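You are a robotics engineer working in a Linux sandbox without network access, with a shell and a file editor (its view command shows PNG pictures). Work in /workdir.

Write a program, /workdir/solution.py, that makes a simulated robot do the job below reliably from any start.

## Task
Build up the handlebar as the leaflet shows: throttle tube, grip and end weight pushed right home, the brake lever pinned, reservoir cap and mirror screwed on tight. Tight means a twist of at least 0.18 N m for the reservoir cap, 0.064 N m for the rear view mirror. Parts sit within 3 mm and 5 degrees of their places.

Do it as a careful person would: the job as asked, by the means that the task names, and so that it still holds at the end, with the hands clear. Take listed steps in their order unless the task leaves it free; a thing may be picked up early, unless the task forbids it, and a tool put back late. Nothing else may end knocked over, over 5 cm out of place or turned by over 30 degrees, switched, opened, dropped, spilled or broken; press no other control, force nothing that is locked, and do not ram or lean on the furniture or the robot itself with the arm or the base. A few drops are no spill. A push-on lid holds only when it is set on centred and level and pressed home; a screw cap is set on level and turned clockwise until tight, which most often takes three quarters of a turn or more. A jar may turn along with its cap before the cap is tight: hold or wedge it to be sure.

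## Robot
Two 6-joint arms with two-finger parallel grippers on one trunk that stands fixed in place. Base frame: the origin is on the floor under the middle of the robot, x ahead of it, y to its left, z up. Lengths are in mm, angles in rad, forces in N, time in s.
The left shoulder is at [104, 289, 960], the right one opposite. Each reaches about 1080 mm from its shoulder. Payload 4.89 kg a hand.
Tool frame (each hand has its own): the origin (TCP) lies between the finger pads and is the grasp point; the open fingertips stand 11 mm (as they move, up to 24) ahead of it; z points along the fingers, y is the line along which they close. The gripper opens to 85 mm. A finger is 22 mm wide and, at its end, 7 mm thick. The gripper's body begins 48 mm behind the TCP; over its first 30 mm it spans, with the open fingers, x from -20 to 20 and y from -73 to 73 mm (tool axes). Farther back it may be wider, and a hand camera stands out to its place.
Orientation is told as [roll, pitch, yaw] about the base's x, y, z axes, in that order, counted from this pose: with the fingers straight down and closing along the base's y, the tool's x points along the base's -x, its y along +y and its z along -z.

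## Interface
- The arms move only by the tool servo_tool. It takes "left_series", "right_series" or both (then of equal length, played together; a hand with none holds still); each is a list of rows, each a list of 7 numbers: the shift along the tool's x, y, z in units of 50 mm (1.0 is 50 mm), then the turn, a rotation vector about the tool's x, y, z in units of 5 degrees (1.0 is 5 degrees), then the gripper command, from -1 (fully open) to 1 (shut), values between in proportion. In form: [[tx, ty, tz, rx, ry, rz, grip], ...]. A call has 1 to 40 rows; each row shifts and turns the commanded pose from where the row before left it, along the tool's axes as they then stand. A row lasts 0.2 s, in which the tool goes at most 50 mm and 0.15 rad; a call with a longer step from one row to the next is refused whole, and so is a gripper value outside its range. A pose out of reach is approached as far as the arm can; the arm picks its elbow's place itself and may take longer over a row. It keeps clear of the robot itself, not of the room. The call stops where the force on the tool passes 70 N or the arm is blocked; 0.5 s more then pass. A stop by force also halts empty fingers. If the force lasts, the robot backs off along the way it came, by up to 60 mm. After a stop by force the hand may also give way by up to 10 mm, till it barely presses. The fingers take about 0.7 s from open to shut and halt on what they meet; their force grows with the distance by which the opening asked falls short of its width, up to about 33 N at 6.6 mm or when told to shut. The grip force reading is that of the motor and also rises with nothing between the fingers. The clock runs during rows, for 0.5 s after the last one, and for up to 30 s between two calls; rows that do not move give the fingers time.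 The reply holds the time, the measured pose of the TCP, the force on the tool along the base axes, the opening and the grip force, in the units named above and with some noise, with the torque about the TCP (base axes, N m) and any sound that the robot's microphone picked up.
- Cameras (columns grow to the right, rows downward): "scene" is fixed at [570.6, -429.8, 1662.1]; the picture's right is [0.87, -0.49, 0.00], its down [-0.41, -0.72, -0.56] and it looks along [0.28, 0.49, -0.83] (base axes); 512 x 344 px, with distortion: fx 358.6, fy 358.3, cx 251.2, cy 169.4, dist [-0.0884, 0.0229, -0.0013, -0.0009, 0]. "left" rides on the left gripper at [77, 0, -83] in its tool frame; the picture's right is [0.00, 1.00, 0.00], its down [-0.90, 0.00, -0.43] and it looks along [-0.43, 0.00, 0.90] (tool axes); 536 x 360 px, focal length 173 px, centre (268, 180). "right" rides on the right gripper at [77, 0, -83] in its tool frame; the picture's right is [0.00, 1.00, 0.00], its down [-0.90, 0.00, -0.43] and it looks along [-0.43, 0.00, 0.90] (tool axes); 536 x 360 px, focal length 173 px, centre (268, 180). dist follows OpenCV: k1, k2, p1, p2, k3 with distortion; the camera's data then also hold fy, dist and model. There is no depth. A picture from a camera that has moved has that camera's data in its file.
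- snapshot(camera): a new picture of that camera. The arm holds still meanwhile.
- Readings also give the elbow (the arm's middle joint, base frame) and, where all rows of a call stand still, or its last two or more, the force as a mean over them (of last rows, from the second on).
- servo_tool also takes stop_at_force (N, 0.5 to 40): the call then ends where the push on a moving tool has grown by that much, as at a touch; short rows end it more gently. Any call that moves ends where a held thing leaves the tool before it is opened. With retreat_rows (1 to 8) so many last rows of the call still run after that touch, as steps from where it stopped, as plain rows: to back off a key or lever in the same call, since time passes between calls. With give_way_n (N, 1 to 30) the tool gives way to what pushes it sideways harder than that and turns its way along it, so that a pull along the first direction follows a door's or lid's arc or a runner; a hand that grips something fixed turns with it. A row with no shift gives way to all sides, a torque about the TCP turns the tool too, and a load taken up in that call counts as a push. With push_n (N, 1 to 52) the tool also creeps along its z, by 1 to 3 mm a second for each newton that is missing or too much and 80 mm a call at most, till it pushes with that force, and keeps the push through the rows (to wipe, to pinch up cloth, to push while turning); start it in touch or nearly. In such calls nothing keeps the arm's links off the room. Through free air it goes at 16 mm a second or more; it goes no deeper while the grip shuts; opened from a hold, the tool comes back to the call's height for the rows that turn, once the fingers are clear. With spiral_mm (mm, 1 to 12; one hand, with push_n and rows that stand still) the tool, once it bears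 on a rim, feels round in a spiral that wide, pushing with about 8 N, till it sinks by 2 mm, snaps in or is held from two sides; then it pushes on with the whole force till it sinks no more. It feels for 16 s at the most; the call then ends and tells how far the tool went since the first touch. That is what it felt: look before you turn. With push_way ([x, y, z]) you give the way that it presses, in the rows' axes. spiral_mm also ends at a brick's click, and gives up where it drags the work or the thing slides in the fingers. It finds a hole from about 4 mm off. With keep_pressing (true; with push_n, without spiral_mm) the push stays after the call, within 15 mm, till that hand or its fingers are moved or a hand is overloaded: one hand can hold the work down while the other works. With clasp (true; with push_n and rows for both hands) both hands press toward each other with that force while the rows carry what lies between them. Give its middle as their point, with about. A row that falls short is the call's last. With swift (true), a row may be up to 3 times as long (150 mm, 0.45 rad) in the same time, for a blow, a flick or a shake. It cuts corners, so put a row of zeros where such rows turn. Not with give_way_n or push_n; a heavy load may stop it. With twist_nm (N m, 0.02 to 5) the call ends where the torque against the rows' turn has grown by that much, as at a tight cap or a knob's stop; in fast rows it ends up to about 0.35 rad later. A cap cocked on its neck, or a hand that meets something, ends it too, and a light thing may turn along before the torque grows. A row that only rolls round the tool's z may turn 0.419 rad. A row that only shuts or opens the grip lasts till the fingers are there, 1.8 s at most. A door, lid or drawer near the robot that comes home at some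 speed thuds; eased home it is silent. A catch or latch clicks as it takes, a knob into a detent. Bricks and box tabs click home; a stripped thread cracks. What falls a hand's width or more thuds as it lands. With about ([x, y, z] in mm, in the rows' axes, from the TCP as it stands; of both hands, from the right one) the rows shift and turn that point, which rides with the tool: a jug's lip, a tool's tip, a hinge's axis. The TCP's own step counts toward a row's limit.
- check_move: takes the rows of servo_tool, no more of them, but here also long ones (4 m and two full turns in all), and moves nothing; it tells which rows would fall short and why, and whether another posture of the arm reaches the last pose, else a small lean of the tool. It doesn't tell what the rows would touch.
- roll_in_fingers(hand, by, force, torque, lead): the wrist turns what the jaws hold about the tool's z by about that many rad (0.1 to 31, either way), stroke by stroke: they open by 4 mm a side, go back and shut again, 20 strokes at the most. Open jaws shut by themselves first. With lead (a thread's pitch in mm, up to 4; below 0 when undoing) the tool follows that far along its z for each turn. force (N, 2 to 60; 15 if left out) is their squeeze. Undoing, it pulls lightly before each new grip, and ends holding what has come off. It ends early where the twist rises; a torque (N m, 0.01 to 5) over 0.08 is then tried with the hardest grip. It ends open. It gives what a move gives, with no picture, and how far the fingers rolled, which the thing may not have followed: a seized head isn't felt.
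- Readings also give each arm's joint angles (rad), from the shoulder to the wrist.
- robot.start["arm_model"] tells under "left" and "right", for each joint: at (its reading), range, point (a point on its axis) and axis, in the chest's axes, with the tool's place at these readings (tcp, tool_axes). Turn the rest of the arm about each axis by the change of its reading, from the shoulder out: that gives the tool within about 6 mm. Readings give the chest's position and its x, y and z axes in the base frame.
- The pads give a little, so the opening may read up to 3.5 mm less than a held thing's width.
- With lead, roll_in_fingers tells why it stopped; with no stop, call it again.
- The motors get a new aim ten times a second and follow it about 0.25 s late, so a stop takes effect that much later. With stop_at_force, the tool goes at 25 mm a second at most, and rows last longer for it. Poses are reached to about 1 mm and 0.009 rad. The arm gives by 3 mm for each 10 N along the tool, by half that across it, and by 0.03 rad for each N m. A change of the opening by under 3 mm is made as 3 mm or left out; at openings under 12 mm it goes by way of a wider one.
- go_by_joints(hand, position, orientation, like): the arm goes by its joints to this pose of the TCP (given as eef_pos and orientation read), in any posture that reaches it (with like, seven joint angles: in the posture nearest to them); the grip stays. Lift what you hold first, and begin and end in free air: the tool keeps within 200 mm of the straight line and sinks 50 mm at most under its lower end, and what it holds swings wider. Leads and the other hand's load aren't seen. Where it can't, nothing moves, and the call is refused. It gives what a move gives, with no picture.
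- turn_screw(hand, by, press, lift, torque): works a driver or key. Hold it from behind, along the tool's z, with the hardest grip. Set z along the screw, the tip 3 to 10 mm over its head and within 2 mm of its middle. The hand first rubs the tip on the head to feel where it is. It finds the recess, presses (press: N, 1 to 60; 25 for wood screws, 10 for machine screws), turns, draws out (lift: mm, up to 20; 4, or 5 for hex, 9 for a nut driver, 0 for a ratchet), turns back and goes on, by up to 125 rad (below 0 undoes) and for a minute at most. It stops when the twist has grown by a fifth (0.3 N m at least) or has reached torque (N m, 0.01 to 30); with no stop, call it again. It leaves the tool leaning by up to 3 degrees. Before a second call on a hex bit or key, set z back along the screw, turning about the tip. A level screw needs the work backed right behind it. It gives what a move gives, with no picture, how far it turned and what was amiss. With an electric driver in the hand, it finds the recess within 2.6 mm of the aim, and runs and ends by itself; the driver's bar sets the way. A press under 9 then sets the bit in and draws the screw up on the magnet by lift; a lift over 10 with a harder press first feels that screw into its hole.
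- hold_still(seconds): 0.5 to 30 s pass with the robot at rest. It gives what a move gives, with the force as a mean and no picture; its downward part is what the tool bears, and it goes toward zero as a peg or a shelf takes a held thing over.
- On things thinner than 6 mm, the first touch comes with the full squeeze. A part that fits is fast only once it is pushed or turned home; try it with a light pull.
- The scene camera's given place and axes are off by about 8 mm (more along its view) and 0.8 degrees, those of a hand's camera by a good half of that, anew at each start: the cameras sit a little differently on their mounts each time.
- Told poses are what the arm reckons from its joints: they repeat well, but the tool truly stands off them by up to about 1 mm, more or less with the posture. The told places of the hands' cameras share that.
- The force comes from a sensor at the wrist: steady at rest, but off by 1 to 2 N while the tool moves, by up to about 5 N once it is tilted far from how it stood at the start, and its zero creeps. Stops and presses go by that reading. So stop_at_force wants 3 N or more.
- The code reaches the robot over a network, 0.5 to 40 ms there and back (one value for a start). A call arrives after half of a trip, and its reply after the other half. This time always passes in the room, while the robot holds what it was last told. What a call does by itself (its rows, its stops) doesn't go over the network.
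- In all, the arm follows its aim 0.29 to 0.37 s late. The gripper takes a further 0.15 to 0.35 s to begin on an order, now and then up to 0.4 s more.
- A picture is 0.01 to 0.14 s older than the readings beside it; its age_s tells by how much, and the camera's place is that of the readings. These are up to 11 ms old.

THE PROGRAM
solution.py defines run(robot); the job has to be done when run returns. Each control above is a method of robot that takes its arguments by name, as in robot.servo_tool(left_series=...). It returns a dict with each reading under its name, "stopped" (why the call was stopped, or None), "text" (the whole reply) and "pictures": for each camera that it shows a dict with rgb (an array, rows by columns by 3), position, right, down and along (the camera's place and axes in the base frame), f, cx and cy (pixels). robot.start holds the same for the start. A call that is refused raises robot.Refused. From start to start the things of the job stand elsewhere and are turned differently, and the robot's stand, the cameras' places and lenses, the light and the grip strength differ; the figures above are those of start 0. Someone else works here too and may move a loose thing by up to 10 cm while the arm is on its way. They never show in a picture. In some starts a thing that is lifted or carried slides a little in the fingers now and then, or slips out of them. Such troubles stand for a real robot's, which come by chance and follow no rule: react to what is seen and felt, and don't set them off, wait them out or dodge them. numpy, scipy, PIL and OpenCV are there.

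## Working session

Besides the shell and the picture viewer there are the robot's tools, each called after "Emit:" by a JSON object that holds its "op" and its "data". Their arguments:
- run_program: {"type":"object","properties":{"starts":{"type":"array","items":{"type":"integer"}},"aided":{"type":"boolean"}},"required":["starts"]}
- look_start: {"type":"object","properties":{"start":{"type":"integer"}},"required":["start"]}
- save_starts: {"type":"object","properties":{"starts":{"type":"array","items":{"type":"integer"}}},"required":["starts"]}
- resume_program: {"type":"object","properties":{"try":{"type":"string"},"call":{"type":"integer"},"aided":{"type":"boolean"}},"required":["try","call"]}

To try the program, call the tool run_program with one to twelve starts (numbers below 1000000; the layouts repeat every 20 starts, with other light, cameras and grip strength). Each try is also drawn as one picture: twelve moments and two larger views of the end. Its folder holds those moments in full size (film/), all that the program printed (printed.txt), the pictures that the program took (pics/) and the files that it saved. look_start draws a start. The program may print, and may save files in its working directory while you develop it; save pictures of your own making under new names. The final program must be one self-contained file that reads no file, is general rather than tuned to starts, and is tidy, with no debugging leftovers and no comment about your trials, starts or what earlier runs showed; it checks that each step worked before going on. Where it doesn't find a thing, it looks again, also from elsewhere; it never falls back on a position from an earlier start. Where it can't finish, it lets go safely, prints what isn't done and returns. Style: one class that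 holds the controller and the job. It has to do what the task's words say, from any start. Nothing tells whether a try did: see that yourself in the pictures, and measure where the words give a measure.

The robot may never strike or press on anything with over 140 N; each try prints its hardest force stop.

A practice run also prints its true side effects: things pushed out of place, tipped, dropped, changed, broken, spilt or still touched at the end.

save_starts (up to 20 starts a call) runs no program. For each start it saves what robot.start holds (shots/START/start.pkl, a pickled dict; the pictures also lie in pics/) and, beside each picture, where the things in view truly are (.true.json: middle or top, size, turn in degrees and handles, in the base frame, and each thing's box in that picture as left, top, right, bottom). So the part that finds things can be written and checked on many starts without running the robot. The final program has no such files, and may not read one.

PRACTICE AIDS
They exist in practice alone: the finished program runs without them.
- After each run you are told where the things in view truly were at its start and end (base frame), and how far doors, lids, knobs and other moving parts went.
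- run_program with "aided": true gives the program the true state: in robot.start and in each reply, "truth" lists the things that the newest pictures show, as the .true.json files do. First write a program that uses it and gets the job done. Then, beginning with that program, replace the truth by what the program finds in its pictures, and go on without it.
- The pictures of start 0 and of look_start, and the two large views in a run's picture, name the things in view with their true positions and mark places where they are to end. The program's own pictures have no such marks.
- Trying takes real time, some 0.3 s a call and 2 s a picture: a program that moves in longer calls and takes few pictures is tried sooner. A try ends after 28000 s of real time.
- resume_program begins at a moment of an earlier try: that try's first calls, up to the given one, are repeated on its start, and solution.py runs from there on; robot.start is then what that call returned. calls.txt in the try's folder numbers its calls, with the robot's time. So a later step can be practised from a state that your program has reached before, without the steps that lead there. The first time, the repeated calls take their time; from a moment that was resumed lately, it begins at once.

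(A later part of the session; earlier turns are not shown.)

View /workdir/runs/002_start1/pics/000_scene.png

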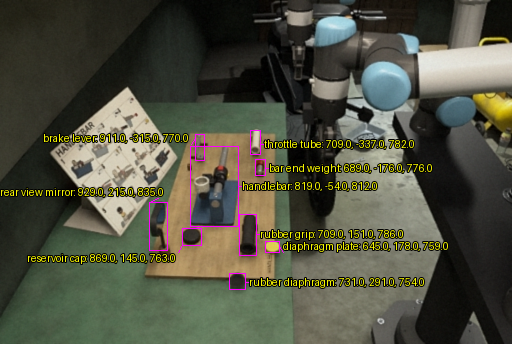

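```bash
cd /workdir; cat > tab.py <<'E'
import json,pickle,numpy as np
names={}
for s in range(20):
    th={}
    for c in ['scene','left','right']:
        for t in json.load(open(f'shots/{s}/pics/000_{c}.true.json'))['things']:
            th[t['name']]=t
    for n,t in th.items(): names.setdefault(n,{})[s]=t
for n,v in names.items():
    print(n)
    for s,t in v.items(): print('  ',s,{k:x for k,x in t.items() if k not in('name','box')})
for s in range(20):
    d=pickle.load(open(f'shots/{s}/start.pkl','rb'))
    print(s,d['left_eef_pos'],d['right_eef_pos'],d['chest position'],d['pictures']['scene']['position'],d['pictures']['scene']['f'],d['pictures']['scene']['rgb'].shape,d['pictures']['left']['f'],d['pictures']['left']['rgb'].shape)
E
python3 tab.py
```

```text
throttle tube
   0 {'centre': [709.0, -188.0, 782.0], 'size': [34.0, 34.0, 125.0], 'yaw': -39.0, 'tilt': 90, 'foot_top_z': [765.0, 799.0]}
   1 {'centre': [709.0, -337.0, 782.0], 'size': [34.0, 34.0, 125.0], 'yaw': -33.0, 'tilt': 90, 'foot_top_z': [765.0, 799.0]}
   2 {'centre': [709.0, -388.0, 782.0], 'size': [34.0, 34.0, 125.0], 'yaw': -38.0, 'tilt': 90, 'foot_top_z': [765.0, 799.0]}
   3 {'centre': [709.0, -288.0, 782.0], 'size': [34.0, 34.0, 125.0], 'yaw': -33.0, 'tilt': 90, 'foot_top_z': [765.0, 799.0]}
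   4 {'centre': [709.0, -288.0, 782.0], 'size': [34.0, 34.0, 125.0], 'yaw': -34.0, 'tilt': 90, 'foot_top_z': [765.0, 799.0]}
   5 {'centre': [709.0, -287.0, 782.0], 'size': [34.0, 34.0, 125.0], 'yaw': -39.0, 'tilt': 90, 'foot_top_z': [765.0, 799.0]}
   6 {'centre': [709.0, -288.0, 782.0], 'size': [34.0, 34.0, 125.0], 'yaw': -39.0, 'tilt': 90, 'foot_top_z': [765.0, 799.0]}
   7 {'centre': [709.0, -388.0, 782.0], 'size': [34.0, 34.0, 125.0], 'yaw': -33.0, 'tilt': 90, 'foot_top_z': [765.0, 799.0]}
   8 {'centre': [709.0, -288.0, 782.0], 'size': [34.0, 34.0, 125.0], 'yaw': -40.0, 'tilt': 90, 'foot_top_z': [765.0, 799.0]}
   9 {'centre': [709.0, -288.0, 782.0], 'size': [34.0, 34.0, 125.0], 'yaw': -39.0, 'tilt': 90, 'foot_top_z': [765.0, 799.0]}
   10 {'centre': [709.0, -288.0, 782.0], 'size': [34.0, 34.0, 125.0], 'yaw': -35.0, 'tilt': 90, 'foot_top_z': [765.0, 799.0]}
   11 {'centre': [709.0, -388.0, 782.0], 'size': [34.0, 34.0, 125.0], 'yaw': -39.0, 'tilt': 90, 'foot_top_z': [765.0, 799.0]}
   12 {'centre': [709.0, -288.0, 782.0], 'size': [34.0, 34.0, 125.0], 'yaw': -33.0, 'tilt': 90, 'foot_top_z': [765.0, 799.0]}
   13 {'centre': [709.0, -288.0, 782.0], 'size': [34.0, 34.0, 125.0], 'yaw': -39.0, 'tilt': 90, 'foot_top_z': [765.0, 799.0]}
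   14 {'centre': [709.0, -288.0, 782.0], 'size': [34.0, 34.0, 125.0], 'yaw': -33.0, 'tilt': 90, 'foot_top_z': [765.0, 799.0]}
   15 {'centre': [709.0, -288.0, 782.0], 'size': [34.0, 34.0, 125.0], 'yaw': -39.0, 'tilt': 90, 'foot_top_z': [765.0, 799.0]}
   16 {'centre': [709.0, -338.0, 782.0], 'size': [34.0, 34.0, 125.0], 'yaw': -33.0, 'tilt': 90, 'foot_top_z': [765.0, 799.0]}
   17 {'centre': [709.0, -87.0, 782.0], 'size': [34.0, 34.0, 125.0], 'yaw': -39.0, 'tilt': 90, 'foot_top_z': [765.0, 799.0]}
   18 {'centre': [709.0, -388.0, 782.0], 'size': [34.0, 34.0, 125.0], 'yaw': -33.0, 'tilt': 90, 'foot_top_z': [765.0, 799.0]}
   19 {'centre': [709.0, -388.0, 782.0], 'size': [34.0, 34.0, 125.0], 'yaw': -40.0, 'tilt': 90, 'foot_top_z': [765.0, 799.0]}
rubber grip
   0 {'centre': [709.0, 300.0, 786.0], 'size': [44.0, 44.0, 119.0], 'yaw': -119.0, 'tilt': 90, 'foot_top_z': [764.0, 808.0]}
   1 {'centre': [709.0, 151.0, 786.0], 'size': [44.0, 44.0, 119.0], 'yaw': -122.0, 'tilt': 90, 'foot_top_z': [764.0, 808.0]}
   2 {'centre': [709.0, 100.0, 786.0], 'size': [44.0, 44.0, 119.0], 'yaw': -120.0, 'tilt': 90, 'foot_top_z': [764.0, 808.0]}
   3 {'centre': [709.0, 200.0, 786.0], 'size': [44.0, 44.0, 119.0], 'yaw': -122.0, 'tilt': 90, 'foot_top_z': [764.0, 808.0]}
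   4 {'centre': [709.0, 200.0, 786.0], 'size': [44.0, 44.0, 119.0], 'yaw': -122.0, 'tilt': 90, 'foot_top_z': [764.0, 808.0]}
   5 {'centre': [709.0, 201.0, 786.0], 'size': [44.0, 44.0, 119.0], 'yaw': -120.0, 'tilt': 90, 'foot_top_z': [764.0, 808.0]}
   6 {'centre': [709.0, 200.0, 786.0], 'size': [44.0, 44.0, 119.0], 'yaw': -120.0, 'tilt': 90, 'foot_top_z': [764.0, 808.0]}
   7 {'centre': [709.0, 100.0, 786.0], 'size': [44.0, 44.0, 119.0], 'yaw': -122.0, 'tilt': 90, 'foot_top_z': [764.0, 808.0]}
   8 {'centre': [709.0, 200.0, 786.0], 'size': [44.0, 44.0, 119.0], 'yaw': -119.0, 'tilt': 90, 'foot_top_z': [764.0, 808.0]}
   9 {'centre': [709.0, 200.0, 786.0], 'size': [44.0, 44.0, 119.0], 'yaw': -119.0, 'tilt': 90, 'foot_top_z': [764.0, 808.0]}
   10 {'centre': [709.0, 200.0, 786.0], 'size': [44.0, 44.0, 119.0], 'yaw': -120.0, 'tilt': 90, 'foot_top_z': [764.0, 808.0]}
   11 {'centre': [709.0, 100.0, 786.0], 'size': [44.0, 44.0, 119.0], 'yaw': -119.0, 'tilt': 90, 'foot_top_z': [764.0, 808.0]}
   12 {'centre': [709.0, 200.0, 786.0], 'size': [44.0, 44.0, 119.0], 'yaw': -122.0, 'tilt': 90, 'foot_top_z': [764.0, 808.0]}
   13 {'centre': [709.0, 200.0, 786.0], 'size': [44.0, 44.0, 119.0], 'yaw': -119.0, 'tilt': 90, 'foot_top_z': [764.0, 808.0]}
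   14 {'centre': [709.0, 200.0, 786.0], 'size': [44.0, 44.0, 119.0], 'yaw': -121.0, 'tilt': 90, 'foot_top_z': [764.0, 808.0]}
   15 {'centre': [709.0, 200.0, 786.0], 'size': [44.0, 44.0, 119.0], 'yaw': -120.0, 'tilt': 90, 'foot_top_z': [764.0, 808.0]}
   16 {'centre': [709.0, 150.0, 786.0], 'size': [44.0, 44.0, 119.0], 'yaw': -122.0, 'tilt': 90, 'foot_top_z': [764.0, 808.0]}
   17 {'centre': [709.0, 401.0, 786.0], 'size': [44.0, 44.0, 119.0], 'yaw': -119.0, 'tilt': 90, 'foot_top_z': [764.0, 808.0]}
   18 {'centre': [709.0, 100.0, 786.0], 'size': [44.0, 44.0, 119.0], 'yaw': -121.0, 'tilt': 90, 'foot_top_z': [764.0, 808.0]}
   19 {'centre': [709.0, 100.0, 786.0], 'size': [44.0, 44.0, 119.0], 'yaw': -120.0, 'tilt': 90, 'foot_top_z': [764.0, 808.0]}
bar end weight
   0 {'centre': [689.0, -26.0, 776.0], 'size': [30.0, 30.0, 60.0], 'yaw': -93.0, 'tilt': 90, 'foot_top_z': [761.0, 791.0]}
   1 {'centre': [689.0, -176.0, 776.0], 'size': [30.0, 30.0, 60.0], 'yaw': -92.0, 'tilt': 90, 'foot_top_z': [761.0, 791.0]}
   2 {'centre': [689.0, -226.0, 776.0], 'size': [30.0, 30.0, 60.0], 'yaw': -92.0, 'tilt': 90, 'foot_top_z': [761.0, 791.0]}
   3 {'centre': [689.0, -126.0, 776.0], 'size': [30.0, 30.0, 60.0], 'yaw': -92.0, 'tilt': 90, 'foot_top_z': [761.0, 791.0]}
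   4 {'centre': [689.0, -126.0, 776.0], 'size': [30.0, 30.0, 60.0], 'yaw': -92.0, 'tilt': 90, 'foot_top_z': [761.0, 791.0]}
   5 {'centre': [689.0, -126.0, 776.0], 'size': [30.0, 30.0, 60.0], 'yaw': -93.0, 'tilt': 90, 'foot_top_z': [761.0, 791.0]}
   6 {'centre': [689.0, -126.0, 776.0], 'size': [30.0, 30.0, 60.0], 'yaw': -92.0, 'tilt': 90, 'foot_top_z': [761.0, 791.0]}
   7 {'centre': [689.0, -226.0, 776.0], 'size': [30.0, 30.0, 60.0], 'yaw': -92.0, 'tilt': 90, 'foot_top_z': [761.0, 791.0]}
   8 {'centre': [689.0, -126.0, 776.0], 'size': [30.0, 30.0, 60.0], 'yaw': -93.0, 'tilt': 90, 'foot_top_z': [761.0, 791.0]}
   9 {'centre': [689.0, -126.0, 776.0], 'size': [30.0, 30.0, 60.0], 'yaw': -93.0, 'tilt': 90, 'foot_top_z': [761.0, 791.0]}
   10 {'centre': [689.0, -126.0, 776.0], 'size': [30.0, 30.0, 60.0], 'yaw': -92.0, 'tilt': 90, 'foot_top_z': [761.0, 791.0]}
   11 {'centre': [689.0, -226.0, 776.0], 'size': [30.0, 30.0, 60.0], 'yaw': -93.0, 'tilt': 90, 'foot_top_z': [761.0, 791.0]}
   12 {'centre': [689.0, -126.0, 776.0], 'size': [30.0, 30.0, 60.0], 'yaw': -92.0, 'tilt': 90, 'foot_top_z': [761.0, 791.0]}
   13 {'centre': [689.0, -126.0, 776.0], 'size': [30.0, 30.0, 60.0], 'yaw': -93.0, 'tilt': 90, 'foot_top_z': [761.0, 791.0]}
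   14 {'centre': [689.0, -126.0, 776.0], 'size': [30.0, 30.0, 60.0], 'yaw': -92.0, 'tilt': 90, 'foot_top_z': [761.0, 791.0]}
   15 {'centre': [689.0, -126.0, 776.0], 'size': [30.0, 30.0, 60.0], 'yaw': -93.0, 'tilt': 90, 'foot_top_z': [761.0, 791.0]}
   16 {'centre': [689.0, -176.0, 776.0], 'size': [30.0, 30.0, 60.0], 'yaw': -92.0, 'tilt': 90, 'foot_top_z': [761.0, 791.0]}
   17 {'centre': [689.0, 74.0, 776.0], 'size': [30.0, 30.0, 60.0], 'yaw': -93.0, 'tilt': 90, 'foot_top_z': [761.0, 791.0]}
   18 {'centre': [689.0, -226.0, 776.0], 'size': [30.0, 30.0, 60.0], 'yaw': -92.0, 'tilt': 90, 'foot_top_z': [761.0, 791.0]}
   19 {'centre': [689.0, -226.0, 776.0], 'size': [30.0, 30.0, 60.0], 'yaw': -93.0, 'tilt': 90, 'foot_top_z': [761.0, 791.0]}
brake lever
   0 {'centre': [911.0, -165.0, 770.0], 'size': [162.0, 46.0, 16.0], 'yaw': -90.0, 'tilt': 0, 'foot_top_z': [762.0, 778.0]}
   1 {'centre': [911.0, -315.0, 770.0], 'size': [162.0, 46.0, 16.0], 'yaw': -90.0, 'tilt': 0, 'foot_top_z': [762.0, 778.0]}
   2 {'centre': [911.0, -365.0, 770.0], 'size': [162.0, 46.0, 16.0], 'yaw': -90.0, 'tilt': 0, 'foot_top_z': [762.0, 778.0]}
   3 {'centre': [911.0, -265.0, 770.0], 'size': [162.0, 46.0, 16.0], 'yaw': -90.0, 'tilt': 0, 'foot_top_z': [762.0, 778.0]}
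   4 {'centre': [911.0, -265.0, 770.0], 'size': [162.0, 46.0, 16.0], 'yaw': -90.0, 'tilt': 0, 'foot_top_z': [762.0, 778.0]}
   5 {'centre': [911.0, -265.0, 770.0], 'size': [162.0, 46.0, 16.0], 'yaw': -90.0, 'tilt': 0, 'foot_top_z': [762.0, 778.0]}
   6 {'centre': [911.0, -265.0, 770.0], 'size': [162.0, 46.0, 16.0], 'yaw': -90.0, 'tilt': 0, 'foot_top_z': [762.0, 778.0]}
   7 {'centre': [911.0, -365.0, 770.0], 'size': [162.0, 46.0, 16.0], 'yaw': -90.0, 'tilt': 0, 'foot_top_z': [762.0, 778.0]}
   8 {'centre': [911.0, -265.0, 770.0], 'size': [162.0, 46.0, 16.0], 'yaw': -90.0, 'tilt': 0, 'foot_top_z': [762.0, 778.0]}
   9 {'centre': [911.0, -265.0, 770.0], 'size': [162.0, 46.0, 16.0], 'yaw': -90.0, 'tilt': 0, 'foot_top_z': [762.0, 778.0]}
   10 {'centre': [911.0, -265.0, 770.0], 'size': [162.0, 46.0, 16.0], 'yaw': -90.0, 'tilt': 0, 'foot_top_z': [762.0, 778.0]}
   11 {'centre': [911.0, -365.0, 770.0], 'size': [162.0, 46.0, 16.0], 'yaw': -90.0, 'tilt': 0, 'foot_top_z': [762.0, 778.0]}
   12 {'centre': [911.0, -265.0, 770.0], 'size': [162.0, 46.0, 16.0], 'yaw': -90.0, 'tilt': 0, 'foot_top_z': [762.0, 778.0]}
   13 {'centre': [911.0, -265.0, 770.0], 'size': [162.0, 46.0, 16.0], 'yaw': -90.0, 'tilt': 0, 'foot_top_z': [762.0, 778.0]}
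   14 {'centre': [911.0, -265.0, 770.0], 'size': [162.0, 46.0, 16.0], 'yaw': -90.0, 'tilt': 0, 'foot_top_z': [762.0, 778.0]}
   15 {'centre': [911.0, -265.0, 770.0], 'size': [162.0, 46.0, 16.0], 'yaw': -90.0, 'tilt': 0, 'foot_top_z': [762.0, 778.0]}
   16 {'centre': [911.0, -315.0, 770.0], 'size': [162.0, 46.0, 16.0], 'yaw': -90.0, 'tilt': 0, 'foot_top_z': [762.0, 778.0]}
   17 {'centre': [911.0, -65.0, 770.0], 'size': [162.0, 46.0, 16.0], 'yaw': -90.0, 'tilt': 0, 'foot_top_z': [762.0, 778.0]}
   18 {'centre': [911.0, -365.0, 770.0], 'size': [162.0, 46.0, 16.0], 'yaw': -90.0, 'tilt': 0, 'foot_top_z': [762.0, 778.0]}
   19 {'centre': [911.0, -365.0, 770.0], 'size': [162.0, 46.0, 16.0], 'yaw': -90.0, 'tilt': 0, 'foot_top_z': [762.0, 778.0]}
pivot pin
   0 {'centre': [974.0, 21.0, 756.0], 'size': [13.0, 13.0, 32.0], 'yaw': 57.0, 'tilt': 0, 'foot_top_z': [740.0, 772.0]}
   2 {'centre': [972.0, -292.0, 756.0], 'size': [13.0, 13.0, 32.0], 'yaw': -57.0, 'tilt': 0, 'foot_top_z': [740.0, 772.0]}
   4 {'centre': [957.0, -104.0, 760.0], 'size': [13.0, 13.0, 32.0], 'yaw': 149.0, 'tilt': 90, 'foot_top_z': [754.0, 767.0]}
   5 {'centre': [962.0, -107.0, 760.0], 'size': [13.0, 13.0, 32.0], 'yaw': 85.0, 'tilt': 90, 'foot_top_z': [754.0, 767.0]}
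   6 {'centre': [960.0, -124.0, 760.0], 'size': [13.0, 13.0, 32.0], 'yaw': -147.0, 'tilt': 90, 'foot_top_z': [754.0, 767.0]}
   7 {'centre': [939.0, -212.0, 760.0], 'size': [13.0, 13.0, 32.0], 'yaw': -54.0, 'tilt': 90, 'foot_top_z': [754.0, 767.0]}
   8 {'centre': [976.0, -170.0, 756.0], 'size': [13.0, 13.0, 32.0], 'yaw': 6.0, 'tilt': 0, 'foot_top_z': [740.0, 772.0]}
   9 {'centre': [974.0, -115.0, 756.0], 'size': [13.0, 13.0, 32.0], 'yaw': -118.0, 'tilt': 0, 'foot_top_z': [740.0, 772.0]}
   10 {'centre': [1009.0, -123.0, 746.0], 'size': [13.0, 13.0, 32.0], 'yaw': 82.0, 'tilt': 90, 'foot_top_z': [739.0, 754.0]}
   11 {'centre': [907.0, -216.0, 760.0], 'size': [13.0, 13.0, 32.0], 'yaw': -132.0, 'tilt': 90, 'foot_top_z': [754.0, 767.0]}
   12 {'centre': [950.0, -163.0, 760.0], 'size': [13.0, 13.0, 32.0], 'yaw': -166.0, 'tilt': 90, 'foot_top_z': [754.0, 767.0]}
   13 {'centre': [967.0, -87.0, 760.0], 'size': [13.0, 13.0, 32.0], 'yaw': 180.0, 'tilt': 90, 'foot_top_z': [754.0, 767.0]}
   14 {'centre': [950.0, -63.0, 760.0], 'size': [13.0, 13.0, 32.0], 'yaw': 12.0, 'tilt': 90, 'foot_top_z': [754.0, 767.0]}
   15 {'centre': [964.0, -163.0, 760.0], 'size': [13.0, 13.0, 32.0], 'yaw': -32.0, 'tilt': 90, 'foot_top_z': [754.0, 767.0]}
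   16 {'centre': [913.0, -107.0, 760.0], 'size': [13.0, 13.0, 32.0], 'yaw': 40.0, 'tilt': 90, 'foot_top_z': [753.0, 768.0]}
   17 {'centre': [962.0, 12.0, 760.0], 'size': [13.0, 13.0, 32.0], 'yaw': 13.0, 'tilt': 90, 'foot_top_z': [754.0, 767.0]}
   18 {'centre': [913.0, -178.0, 760.0], 'size': [13.0, 13.0, 32.0], 'yaw': -59.0, 'tilt': 90, 'foot_top_z': [753.0, 768.0]}
   19 {'centre': [921.0, -174.0, 760.0], 'size': [13.0, 13.0, 32.0], 'yaw': -30.0, 'tilt': 90, 'foot_top_z': [754.0, 767.0]}
rubber diaphragm
   0 {'centre': [915.0, 468.0, 746.0], 'size': [40.0, 40.0, 12.0], 'yaw': -140.0, 'tilt': 0, 'foot_top_z': [740.0, 752.0]}
   1 {'centre': [731.0, 291.0, 754.0], 'size': [40.0, 40.0, 12.0], 'yaw': 31.0, 'tilt': 37, 'foot_top_z': [732.0, 775.0]}
   2 {'centre': [792.0, 83.0, 760.0], 'size': [40.0, 40.0, 12.0], 'yaw': 144.0, 'tilt': 0, 'foot_top_z': [754.0, 766.0]}
   3 {'centre': [633.0, 224.0, 756.0], 'size': [40.0, 40.0, 12.0], 'yaw': -3.0, 'tilt': 56, 'foot_top_z': [736.0, 777.0]}
   4 {'centre': [632.0, 263.0, 755.0], 'size': [40.0, 40.0, 12.0], 'yaw': -83.0, 'tilt': 49, 'foot_top_z': [733.0, 777.0]}
   5 {'centre': [937.0, 175.0, 760.0], 'size': [40.0, 40.0, 12.0], 'yaw': 76.0, 'tilt': 0, 'foot_top_z': [754.0, 766.0]}
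   6 {'centre': [642.0, 260.0, 760.0], 'size': [40.0, 40.0, 12.0], 'yaw': 79.0, 'tilt': 0, 'foot_top_z': [754.0, 766.0]}
   7 {'centre': [718.0, 237.0, 755.0], 'size': [40.0, 40.0, 12.0], 'yaw': -115.0, 'tilt': 48, 'foot_top_z': [733.0, 778.0]}
   8 {'centre': [823.0, 374.0, 746.0], 'size': [40.0, 40.0, 12.0], 'yaw': 80.0, 'tilt': 0, 'foot_top_z': [740.0, 752.0]}
   9 {'centre': [777.0, 249.0, 760.0], 'size': [40.0, 40.0, 12.0], 'yaw': -164.0, 'tilt': 0, 'foot_top_z': [754.0, 766.0]}
   10 {'centre': [886.0, 373.0, 746.0], 'size': [40.0, 40.0, 12.0], 'yaw': 59.0, 'tilt': 0, 'foot_top_z': [740.0, 752.0]}
   11 {'centre': [773.0, 103.0, 760.0], 'size': [40.0, 40.0, 12.0], 'yaw': -104.0, 'tilt': 0, 'foot_top_z': [754.0, 766.0]}
   12 {'centre': [785.0, 346.0, 748.0], 'size': [40.0, 40.0, 12.0], 'yaw': 13.0, 'tilt': 9, 'foot_top_z': [739.0, 758.0]}
   13 {'centre': [950.0, 130.0, 760.0], 'size': [40.0, 40.0, 12.0], 'yaw': 30.0, 'tilt': 0, 'foot_top_z': [754.0, 766.0]}
   14 {'centre': [867.0, 338.0, 755.0], 'size': [40.0, 40.0, 12.0], 'yaw': -45.0, 'tilt': 44, 'foot_top_z': [731.0, 778.0]}
   15 {'centre': [795.0, 246.0, 760.0], 'size': [40.0, 40.0, 12.0], 'yaw': -82.0, 'tilt': 0, 'foot_top_z': [754.0, 766.0]}
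   16 {'centre': [694.0, 274.0, 760.0], 'size': [40.0, 40.0, 12.0], 'yaw': 112.0, 'tilt': 0, 'foot_top_z': [754.0, 766.0]}
   17 {'centre': [858.0, 494.0, 760.0], 'size': [40.0, 40.0, 12.0], 'yaw': -73.0, 'tilt': 0, 'foot_top_z': [754.0, 766.0]}
   18 {'centre': [945.0, 71.0, 760.0], 'size': [40.0, 40.0, 12.0], 'yaw': 172.0, 'tilt': 0, 'foot_top_z': [754.0, 766.0]}
   19 {'centre': [644.0, 53.0, 760.0], 'size': [40.0, 40.0, 12.0], 'yaw': -52.0, 'tilt': 0, 'foot_top_z': [754.0, 766.0]}
diaphragm plate
   0 {'centre': [793.0, 416.0, 759.0], 'size': [38.0, 38.0, 11.0], 'yaw': -26.0, 'tilt': 0, 'foot_top_z': [754.0, 765.0]}
   1 {'centre': [645.0, 178.0, 759.0], 'size': [38.0, 38.0, 11.0], 'yaw': -144.0, 'tilt': 0, 'foot_top_z': [754.0, 765.0]}
   2 {'centre': [802.0, 273.0, 745.0], 'size': [38.0, 38.0, 11.0], 'yaw': -21.0, 'tilt': 0, 'foot_top_z': [740.0, 751.0]}
   3 {'centre': [812.0, 353.0, 745.0], 'size': [38.0, 38.0, 11.0], 'yaw': 56.0, 'tilt': 0, 'foot_top_z': [740.0, 751.0]}
   4 {'centre': [765.0, 299.0, 759.0], 'size': [38.0, 38.0, 11.0], 'yaw': 94.0, 'tilt': 0, 'foot_top_z': [754.0, 765.0]}
   5 {'centre': [714.0, 325.0, 759.0], 'size': [38.0, 38.0, 11.0], 'yaw': 153.0, 'tilt': 0, 'foot_top_z': [754.0, 765.0]}
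   6 {'centre': [843.0, 317.0, 759.0], 'size': [38.0, 38.0, 11.0], 'yaw': -171.0, 'tilt': 0, 'foot_top_z': [754.0, 765.0]}
   7 {'centre': [876.0, 195.0, 759.0], 'size': [38.0, 38.0, 11.0], 'yaw': -170.0, 'tilt': 0, 'foot_top_z': [754.0, 765.0]}
   8 {'centre': [645.0, 134.0, 759.0], 'size': [38.0, 38.0, 11.0], 'yaw': -64.0, 'tilt': 0, 'foot_top_z': [754.0, 765.0]}
   9 {'centre': [813.0, 320.0, 759.0], 'size': [38.0, 38.0, 11.0], 'yaw': 178.0, 'tilt': 0, 'foot_top_z': [754.0, 765.0]}
   10 {'centre': [879.0, 256.0, 759.0], 'size': [38.0, 38.0, 11.0], 'yaw': -79.0, 'tilt': 0, 'foot_top_z': [754.0, 765.0]}
   11 {'centre': [805.0, 224.0, 759.0], 'size': [38.0, 38.0, 11.0], 'yaw': 171.0, 'tilt': 0, 'foot_top_z': [754.0, 765.0]}
   12 {'centre': [886.0, 343.0, 748.0], 'size': [38.0, 38.0, 11.0], 'yaw': 7.0, 'tilt': 17, 'foot_top_z': [737.0, 760.0]}
   13 {'centre': [744.0, 322.0, 759.0], 'size': [38.0, 38.0, 11.0], 'yaw': 129.0, 'tilt': 0, 'foot_top_z': [754.0, 765.0]}
   14 {'centre': [780.0, 216.0, 759.0], 'size': [38.0, 38.0, 11.0], 'yaw': -144.0, 'tilt': 0, 'foot_top_z': [754.0, 765.0]}
   15 {'centre': [724.0, 327.0, 759.0], 'size': [38.0, 38.0, 11.0], 'yaw': 160.0, 'tilt': 0, 'foot_top_z': [754.0, 765.0]}
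   16 {'centre': [774.0, 293.0, 748.0], 'size': [38.0, 38.0, 11.0], 'yaw': -168.0, 'tilt': 17, 'foot_top_z': [737.0, 760.0]}
   17 {'centre': [932.0, 330.0, 759.0], 'size': [38.0, 38.0, 11.0], 'yaw': 178.0, 'tilt': 0, 'foot_top_z': [754.0, 765.0]}
   18 {'centre': [631.0, 152.0, 753.0], 'size': [38.0, 38.0, 11.0], 'yaw': -163.0, 'tilt': 49, 'foot_top_z': [733.0, 773.0]}
   19 {'centre': [865.0, 219.0, 759.0], 'size': [38.0, 38.0, 11.0], 'yaw': -20.0, 'tilt': 0, 'foot_top_z': [754.0, 765.0]}
reservoir cap
   0 {'centre': [835.0, 324.0, 763.0], 'size': [50.0, 50.0, 18.0], 'yaw': -99.0, 'tilt': 0, 'foot_top_z': [754.0, 772.0]}
   1 {'centre': [869.0, 145.0, 763.0], 'size': [50.0, 50.0, 18.0], 'yaw': -90.0, 'tilt': 0, 'foot_top_z': [754.0, 772.0]}
   2 {'centre': [870.0, 125.0, 763.0], 'size': [50.0, 50.0, 18.0], 'yaw': -132.0, 'tilt': 0, 'foot_top_z': [754.0, 772.0]}
   3 {'centre': [835.0, 207.0, 763.0], 'size': [50.0, 50.0, 18.0], 'yaw': 39.0, 'tilt': 0, 'foot_top_z': [754.0, 772.0]}
   4 {'centre': [867.0, 219.0, 763.0], 'size': [50.0, 50.0, 18.0], 'yaw': 4.0, 'tilt': 0, 'foot_top_z': [754.0, 772.0]}
   5 {'centre': [853.0, 209.0, 763.0], 'size': [50.0, 50.0, 18.0], 'yaw': -169.0, 'tilt': 0, 'foot_top_z': [754.0, 772.0]}
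   6 {'centre': [864.0, 249.0, 763.0], 'size': [50.0, 50.0, 18.0], 'yaw': 152.0, 'tilt': 0, 'foot_top_z': [754.0, 772.0]}
   7 {'centre': [869.0, 95.0, 763.0], 'size': [50.0, 50.0, 18.0], 'yaw': -90.0, 'tilt': 0, 'foot_top_z': [754.0, 772.0]}
   8 {'centre': [850.0, 238.0, 763.0], 'size': [50.0, 50.0, 18.0], 'yaw': -58.0, 'tilt': 0, 'foot_top_z': [754.0, 772.0]}
   9 {'centre': [869.0, 195.0, 763.0], 'size': [50.0, 50.0, 18.0], 'yaw': -90.0, 'tilt': 0, 'foot_top_z': [754.0, 772.0]}
   10 {'centre': [843.0, 186.0, 763.0], 'size': [50.0, 50.0, 18.0], 'yaw': -77.0, 'tilt': 0, 'foot_top_z': [754.0, 772.0]}
   11 {'centre': [877.0, 102.0, 763.0], 'size': [50.0, 50.0, 18.0], 'yaw': 96.0, 'tilt': 0, 'foot_top_z': [754.0, 772.0]}
   12 {'centre': [869.0, 195.0, 763.0], 'size': [50.0, 50.0, 18.0], 'yaw': -90.0, 'tilt': 0, 'foot_top_z': [754.0, 772.0]}
   13 {'centre': [869.0, 195.0, 763.0], 'size': [50.0, 50.0, 18.0], 'yaw': -90.0, 'tilt': 0, 'foot_top_z': [754.0, 772.0]}
   14 {'centre': [869.0, 195.0, 763.0], 'size': [50.0, 50.0, 18.0], 'yaw': -90.0, 'tilt': 0, 'foot_top_z': [754.0, 772.0]}
   15 {'centre': [869.0, 195.0, 763.0], 'size': [50.0, 50.0, 18.0], 'yaw': -90.0, 'tilt': 0, 'foot_top_z': [754.0, 772.0]}
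   16 {'centre': [869.0, 145.0, 763.0], 'size': [50.0, 50.0, 18.0], 'yaw': -90.0, 'tilt': 0, 'foot_top_z': [754.0, 772.0]}
   17 {'centre': [842.0, 380.0, 763.0], 'size': [50.0, 50.0, 18.0], 'yaw': 90.0, 'tilt': 0, 'foot_top_z': [754.0, 772.0]}
   18 {'centre': [869.0, 95.0, 763.0], 'size': [50.0, 50.0, 18.0], 'yaw': -90.0, 'tilt': 0, 'foot_top_z': [754.0, 772.0]}
   19 {'centre': [872.0, 114.0, 763.0], 'size': [50.0, 50.0, 18.0], 'yaw': 12.0, 'tilt': 0, 'foot_top_z': [754.0, 772.0]}
rear view mirror
   0 {'centre': [929.0, 365.0, 835.0], 'size': [96.0, 16.0, 161.0], 'yaw': -90.0, 'tilt': 0, 'foot_top_z': [755.0, 916.0]}
   1 {'centre': [929.0, 215.0, 835.0], 'size': [96.0, 16.0, 161.0], 'yaw': -90.0, 'tilt': 0, 'foot_top_z': [755.0, 916.0]}
   2 {'centre': [929.0, 165.0, 835.0], 'size': [96.0, 16.0, 161.0], 'yaw': -90.0, 'tilt': 0, 'foot_top_z': [755.0, 916.0]}
   3 {'centre': [929.0, 265.0, 835.0], 'size': [96.0, 16.0, 161.0], 'yaw': -90.0, 'tilt': 0, 'foot_top_z': [755.0, 916.0]}
   4 {'centre': [929.0, 265.0, 835.0], 'size': [96.0, 16.0, 161.0], 'yaw': -90.0, 'tilt': 0, 'foot_top_z': [755.0, 916.0]}
   5 {'centre': [929.0, 265.0, 835.0], 'size': [96.0, 16.0, 161.0], 'yaw': -90.0, 'tilt': 0, 'foot_top_z': [755.0, 916.0]}
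   6 {'centre': [929.0, 265.0, 835.0], 'size': [96.0, 16.0, 161.0], 'yaw': -90.0, 'tilt': 0, 'foot_top_z': [755.0, 916.0]}
   7 {'centre': [929.0, 165.0, 835.0], 'size': [96.0, 16.0, 161.0], 'yaw': -90.0, 'tilt': 0, 'foot_top_z': [755.0, 916.0]}
   8 {'centre': [929.0, 265.0, 835.0], 'size': [96.0, 16.0, 161.0], 'yaw': -90.0, 'tilt': 0, 'foot_top_z': [755.0, 916.0]}
   9 {'centre': [929.0, 265.0, 835.0], 'size': [96.0, 16.0, 161.0], 'yaw': -90.0, 'tilt': 0, 'foot_top_z': [755.0, 916.0]}
   10 {'centre': [929.0, 265.0, 835.0], 'size': [96.0, 16.0, 161.0], 'yaw': -90.0, 'tilt': 0, 'foot_top_z': [755.0, 916.0]}
   11 {'centre': [929.0, 165.0, 835.0], 'size': [96.0, 16.0, 161.0], 'yaw': -90.0, 'tilt': 0, 'foot_top_z': [755.0, 916.0]}
   12 {'centre': [929.0, 265.0, 835.0], 'size': [96.0, 16.0, 161.0], 'yaw': -90.0, 'tilt': 0, 'foot_top_z': [755.0, 916.0]}
   13 {'centre': [929.0, 265.0, 835.0], 'size': [96.0, 16.0, 161.0], 'yaw': -90.0, 'tilt': 0, 'foot_top_z': [755.0, 916.0]}
   14 {'centre': [929.0, 265.0, 835.0], 'size': [96.0, 16.0, 161.0], 'yaw': -90.0, 'tilt': 0, 'foot_top_z': [755.0, 916.0]}
   15 {'centre': [929.0, 265.0, 835.0], 'size': [96.0, 16.0, 161.0], 'yaw': -90.0, 'tilt': 0, 'foot_top_z': [755.0, 916.0]}
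   16 {'centre': [929.0, 215.0, 835.0], 'size': [96.0, 16.0, 161.0], 'yaw': -90.0, 'tilt': 0, 'foot_top_z': [755.0, 916.0]}
   17 {'centre': [929.0, 465.0, 835.0], 'size': [96.0, 16.0, 161.0], 'yaw': -90.0, 'tilt': 0, 'foot_top_z': [755.0, 916.0]}
   18 {'centre': [929.0, 165.0, 835.0], 'size': [96.0, 16.0, 161.0], 'yaw': -90.0, 'tilt': 0, 'foot_top_z': [755.0, 916.0]}
   19 {'centre': [929.0, 165.0, 835.0], 'size': [96.0, 16.0, 161.0], 'yaw': -90.0, 'tilt': 0, 'foot_top_z': [755.0, 916.0]}
handlebar
   1 {'centre': [819.0, -54.0, 812.0], 'size': [288.0, 126.0, 116.0], 'yaw': -90.0, 'tilt': 0, 'foot_top_z': [754.0, 870.0]}
   2 {'centre': [819.0, -104.0, 812.0], 'size': [288.0, 126.0, 116.0], 'yaw': -90.0, 'tilt': 0, 'foot_top_z': [754.0, 870.0]}
   3 {'centre': [819.0, -4.0, 812.0], 'size': [288.0, 126.0, 116.0], 'yaw': -90.0, 'tilt': 0, 'foot_top_z': [754.0, 870.0]}
   4 {'centre': [819.0, -4.0, 812.0], 'size': [288.0, 126.0, 116.0], 'yaw': -90.0, 'tilt': 0, 'foot_top_z': [754.0, 870.0]}
   5 {'centre': [819.0, -4.0, 812.0], 'size': [288.0, 126.0, 116.0], 'yaw': -90.0, 'tilt': 0, 'foot_top_z': [754.0, 870.0]}
   8 {'centre': [819.0, -4.0, 812.0], 'size': [288.0, 126.0, 116.0], 'yaw': -90.0, 'tilt': 0, 'foot_top_z': [754.0, 870.0]}
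   10 {'centre': [819.0, -4.0, 812.0], 'size': [288.0, 126.0, 116.0], 'yaw': -90.0, 'tilt': 0, 'foot_top_z': [754.0, 870.0]}
   11 {'centre': [819.0, -104.0, 812.0], 'size': [288.0, 126.0, 116.0], 'yaw': -90.0, 'tilt': 0, 'foot_top_z': [754.0, 870.0]}
   12 {'centre': [819.0, -4.0, 812.0], 'size': [288.0, 126.0, 116.0], 'yaw': -90.0, 'tilt': 0, 'foot_top_z': [754.0, 870.0]}
   14 {'centre': [819.0, -4.0, 812.0], 'size': [288.0, 126.0, 116.0], 'yaw': -90.0, 'tilt': 0, 'foot_top_z': [754.0, 870.0]}
   15 {'centre': [819.0, -4.0, 812.0], 'size': [288.0, 126.0, 116.0], 'yaw': -90.0, 'tilt': 0, 'foot_top_z': [754.0, 870.0]}
   17 {'centre': [819.0, 196.0, 812.0], 'size': [288.0, 126.0, 116.0], 'yaw': -90.0, 'tilt': 0, 'foot_top_z': [754.0, 870.0]}
   19 {'centre': [819.0, -104.0, 812.0], 'size': [288.0, 126.0, 116.0], 'yaw': -90.0, 'tilt': 0, 'foot_top_z': [754.0, 870.0]}
handlebar board
   2 {'centre': [804.0, -130.0, 761.0], 'size': [720.0, 330.0, 43.0], 'yaw': -90.0, 'tilt': 0, 'foot_top_z': [740.0, 783.0]}
   4 {'centre': [804.0, -30.0, 761.0], 'size': [720.0, 330.0, 43.0], 'yaw': -90.0, 'tilt': 0, 'foot_top_z': [740.0, 783.0]}
   8 {'centre': [804.0, -30.0, 761.0], 'size': [720.0, 330.0, 43.0], 'yaw': -90.0, 'tilt': 0, 'foot_top_z': [740.0, 783.0]}
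   11 {'centre': [804.0, -130.0, 761.0], 'size': [720.0, 330.0, 43.0], 'yaw': -90.0, 'tilt': 0, 'foot_top_z': [740.0, 783.0]}
   12 {'centre': [804.0, -30.0, 761.0], 'size': [720.0, 330.0, 43.0], 'yaw': -90.0, 'tilt': 0, 'foot_top_z': [740.0, 783.0]}
   19 {'centre': [804.0, -130.0, 761.0], 'size': [720.0, 330.0, 43.0], 'yaw': -90.0, 'tilt': 0, 'foot_top_z': [740.0, 783.0]}
0 [622.1, 467.5, 1072.1] [550.5, -105.7, 1101.8] [-0.0, 0.0, 960.1] [ 570.6 -429.8 1662.1] 358.6 (344, 512, 3) 172.8 (360, 536, 3)
1 [530.8, 179.5, 1060.6] [572.5, -291.0, 1073.2] [-0.1, -0.1, 960.1] [ 652.   999.7 1580.3] 432.0 (344, 512, 3) 172.8 (360, 536, 3)
2 [538.2, 154.3, 1100.7] [547.9, -239.4, 1061.3] [0.1, 0.0, 959.9] [ 391.6 -883.  1802.6] 432.0 (344, 512, 3) 172.8 (360, 536, 3)
3 [607.7, 235.1, 1137.9] [529.2, -182.5, 1124.0] [-0.1, 0.0, 960.0] [ 772.8  678.  1527.9] 333.8 (344, 512, 3) 172.8 (360, 536, 3)
4 [519.4, 211.2, 1146.1] [597.0, -202.2, 1077.6] [-0.0, -0.1, 959.9] [ 618.1  541.3 1583.9] 358.0 (344, 512, 3) 172.8 (360, 536, 3)
5 [593.7, 315.8, 1069.9] [523.4, -201.9, 1060.1] [-0.1, -0.1, 960.0] [ 475.7 -590.5 1549.4] 373.0 (344, 512, 3) 172.8 (360, 536, 3)
6 [492.9, 266.0, 1063.0] [515.5, -221.1, 1115.5] [-0.0, 0.1, 960.1] [ 470.9  607.7 1477.9] 376.2 (344, 512, 3) 172.8 (360, 536, 3)
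7 [548.9, 114.2, 1131.5] [472.2, -302.1, 1120.2] [-0.2, -0.2, 960.2] [ 701.6  482.7 1581.4] 332.7 (344, 512, 3) 172.8 (360, 536, 3)
8 [534.3, 170.2, 1039.8] [525.4, -196.2, 1115.0] [-0.1, 0.0, 960.0] [ 506.  -567.6 1568.5] 372.4 (344, 512, 3) 172.8 (360, 536, 3)
9 [566.0, 280.6, 1142.9] [586.1, -295.0, 1137.6] [-0.1, -0.1, 959.9] [ 722.5 -658.6 1540.2] 351.0 (344, 512, 3) 172.8 (360, 536, 3)
10 [588.3, 191.1, 1112.1] [510.3, -229.6, 1111.8] [-0.1, -0.0, 960.0] [ 553.2 -544.9 1608. ] 347.9 (344, 512, 3) 172.8 (360, 536, 3)
11 [643.4, 165.4, 1039.3] [495.7, -261.6, 1081.3] [0.1, -0.0, 959.9] [ 433.6 -571.4 1607. ] 343.5 (344, 512, 3) 172.8 (360, 536, 3)
12 [548.2, 233.0, 1069.7] [631.7, -238.9, 1045.0] [0.1, -0.1, 959.8] [ 683.8 -615.8 1555.4] 333.9 (344, 512, 3) 172.8 (360, 536, 3)
13 [506.5, 240.6, 1068.8] [542.6, -277.0, 1130.2] [0.1, 0.1, 960.0] [ 614.3 -557.3 1597.1] 335.5 (344, 512, 3) 172.8 (360, 536, 3)
14 [567.1, 224.9, 1088.9] [524.6, -197.2, 1118.8] [0.1, 0.2, 960.0] [ 434.7 -634.5 1450.7] 365.2 (344, 512, 3) 172.8 (360, 536, 3)
15 [609.8, 335.0, 1041.1] [604.1, -291.2, 1148.2] [-0.0, 0.0, 960.0] [ 421.7  134.9 1760.6] 324.8 (344, 512, 3) 172.8 (360, 536, 3)
16 [510.6, 231.1, 1065.0] [536.7, -268.4, 1118.3] [-0.1, -0.0, 960.1] [ 585.  -640.6 1559.1] 335.1 (344, 512, 3) 172.8 (360, 536, 3)
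17 [605.0, 400.6, 1079.5] [553.9, -88.6, 1110.3] [-0.1, 0.1, 960.3] [-154.9 1258.  1724.1] 432.0 (344, 512, 3) 172.8 (360, 536, 3)
18 [530.1, 182.0, 1123.7] [580.2, -368.3, 1091.9] [-0.0, -0.1, 960.0] [ 541.2  390.9 1655.2] 375.9 (344, 512, 3) 172.8 (360, 536, 3)
19 [402.9, 584.0, 1050.1] [683.3, -335.7, 1050.0] [-0.0, -0.0, 959.8] [ 407.8  662.  1765.6] 432.0 (344, 512, 3) 172.8 (360, 536, 3)
```

```bash
cd /workdir; mkdir -p v; cat > sheet.py <<'E'
import pickle,numpy as np,cv2
ims=[]
for s in [3,7,9,12]:
    d=pickle.load(open(f'shots/{s}/start.pkl','rb'))
    im=d['pictures']['scene']['rgb'][:,:,::-1]
    ims.append(cv2.resize(im,None,fx=2,fy=2,interpolation=cv2.INTER_CUBIC))
cv2.imwrite('v/a.png',np.vstack([np.hstack(ims[:2]),np.hstack(ims[2:])]))
E
python3 sheet.py; python3 -c "
import cv2,scipy,numpy,PIL;print(cv2.__version__,scipy.__version__,numpy.__version__,PIL.__version__)"; python3 -c "import matplotlib" ; python3 -c "import numba"; python3 -c "import torch"; which gcc g++ cc
```

```text
4.12.0 1.16.1 2.3.5 12.3.0Traceback (most recent call last):
  File "<string>", line 1, in <module>
    import matplotlib
ModuleNotFoundError: No module named 'matplotlib'
Traceback (most recent call last):
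  File "<string>", line 1, in <module>
    import numba
ModuleNotFoundError: No module named 'numba'
Traceback (most recent call last):
  File "<string>", line 1, in <module>
    import torch
ModuleNotFoundError: No module named 'torch'
which: no gcc in (/usr/local/sbin:/usr/local/bin:/usr/sbin:/usr/bin:/sbin:/bin)
which: no g++ in (/usr/local/sbin:/usr/local/bin:/usr/sbin:/usr/bin:/sbin:/bin)
which: no cc in (/usr/local/sbin:/usr/local/bin:/usr/sbin:/usr/bin:/sbin:/bin)
```

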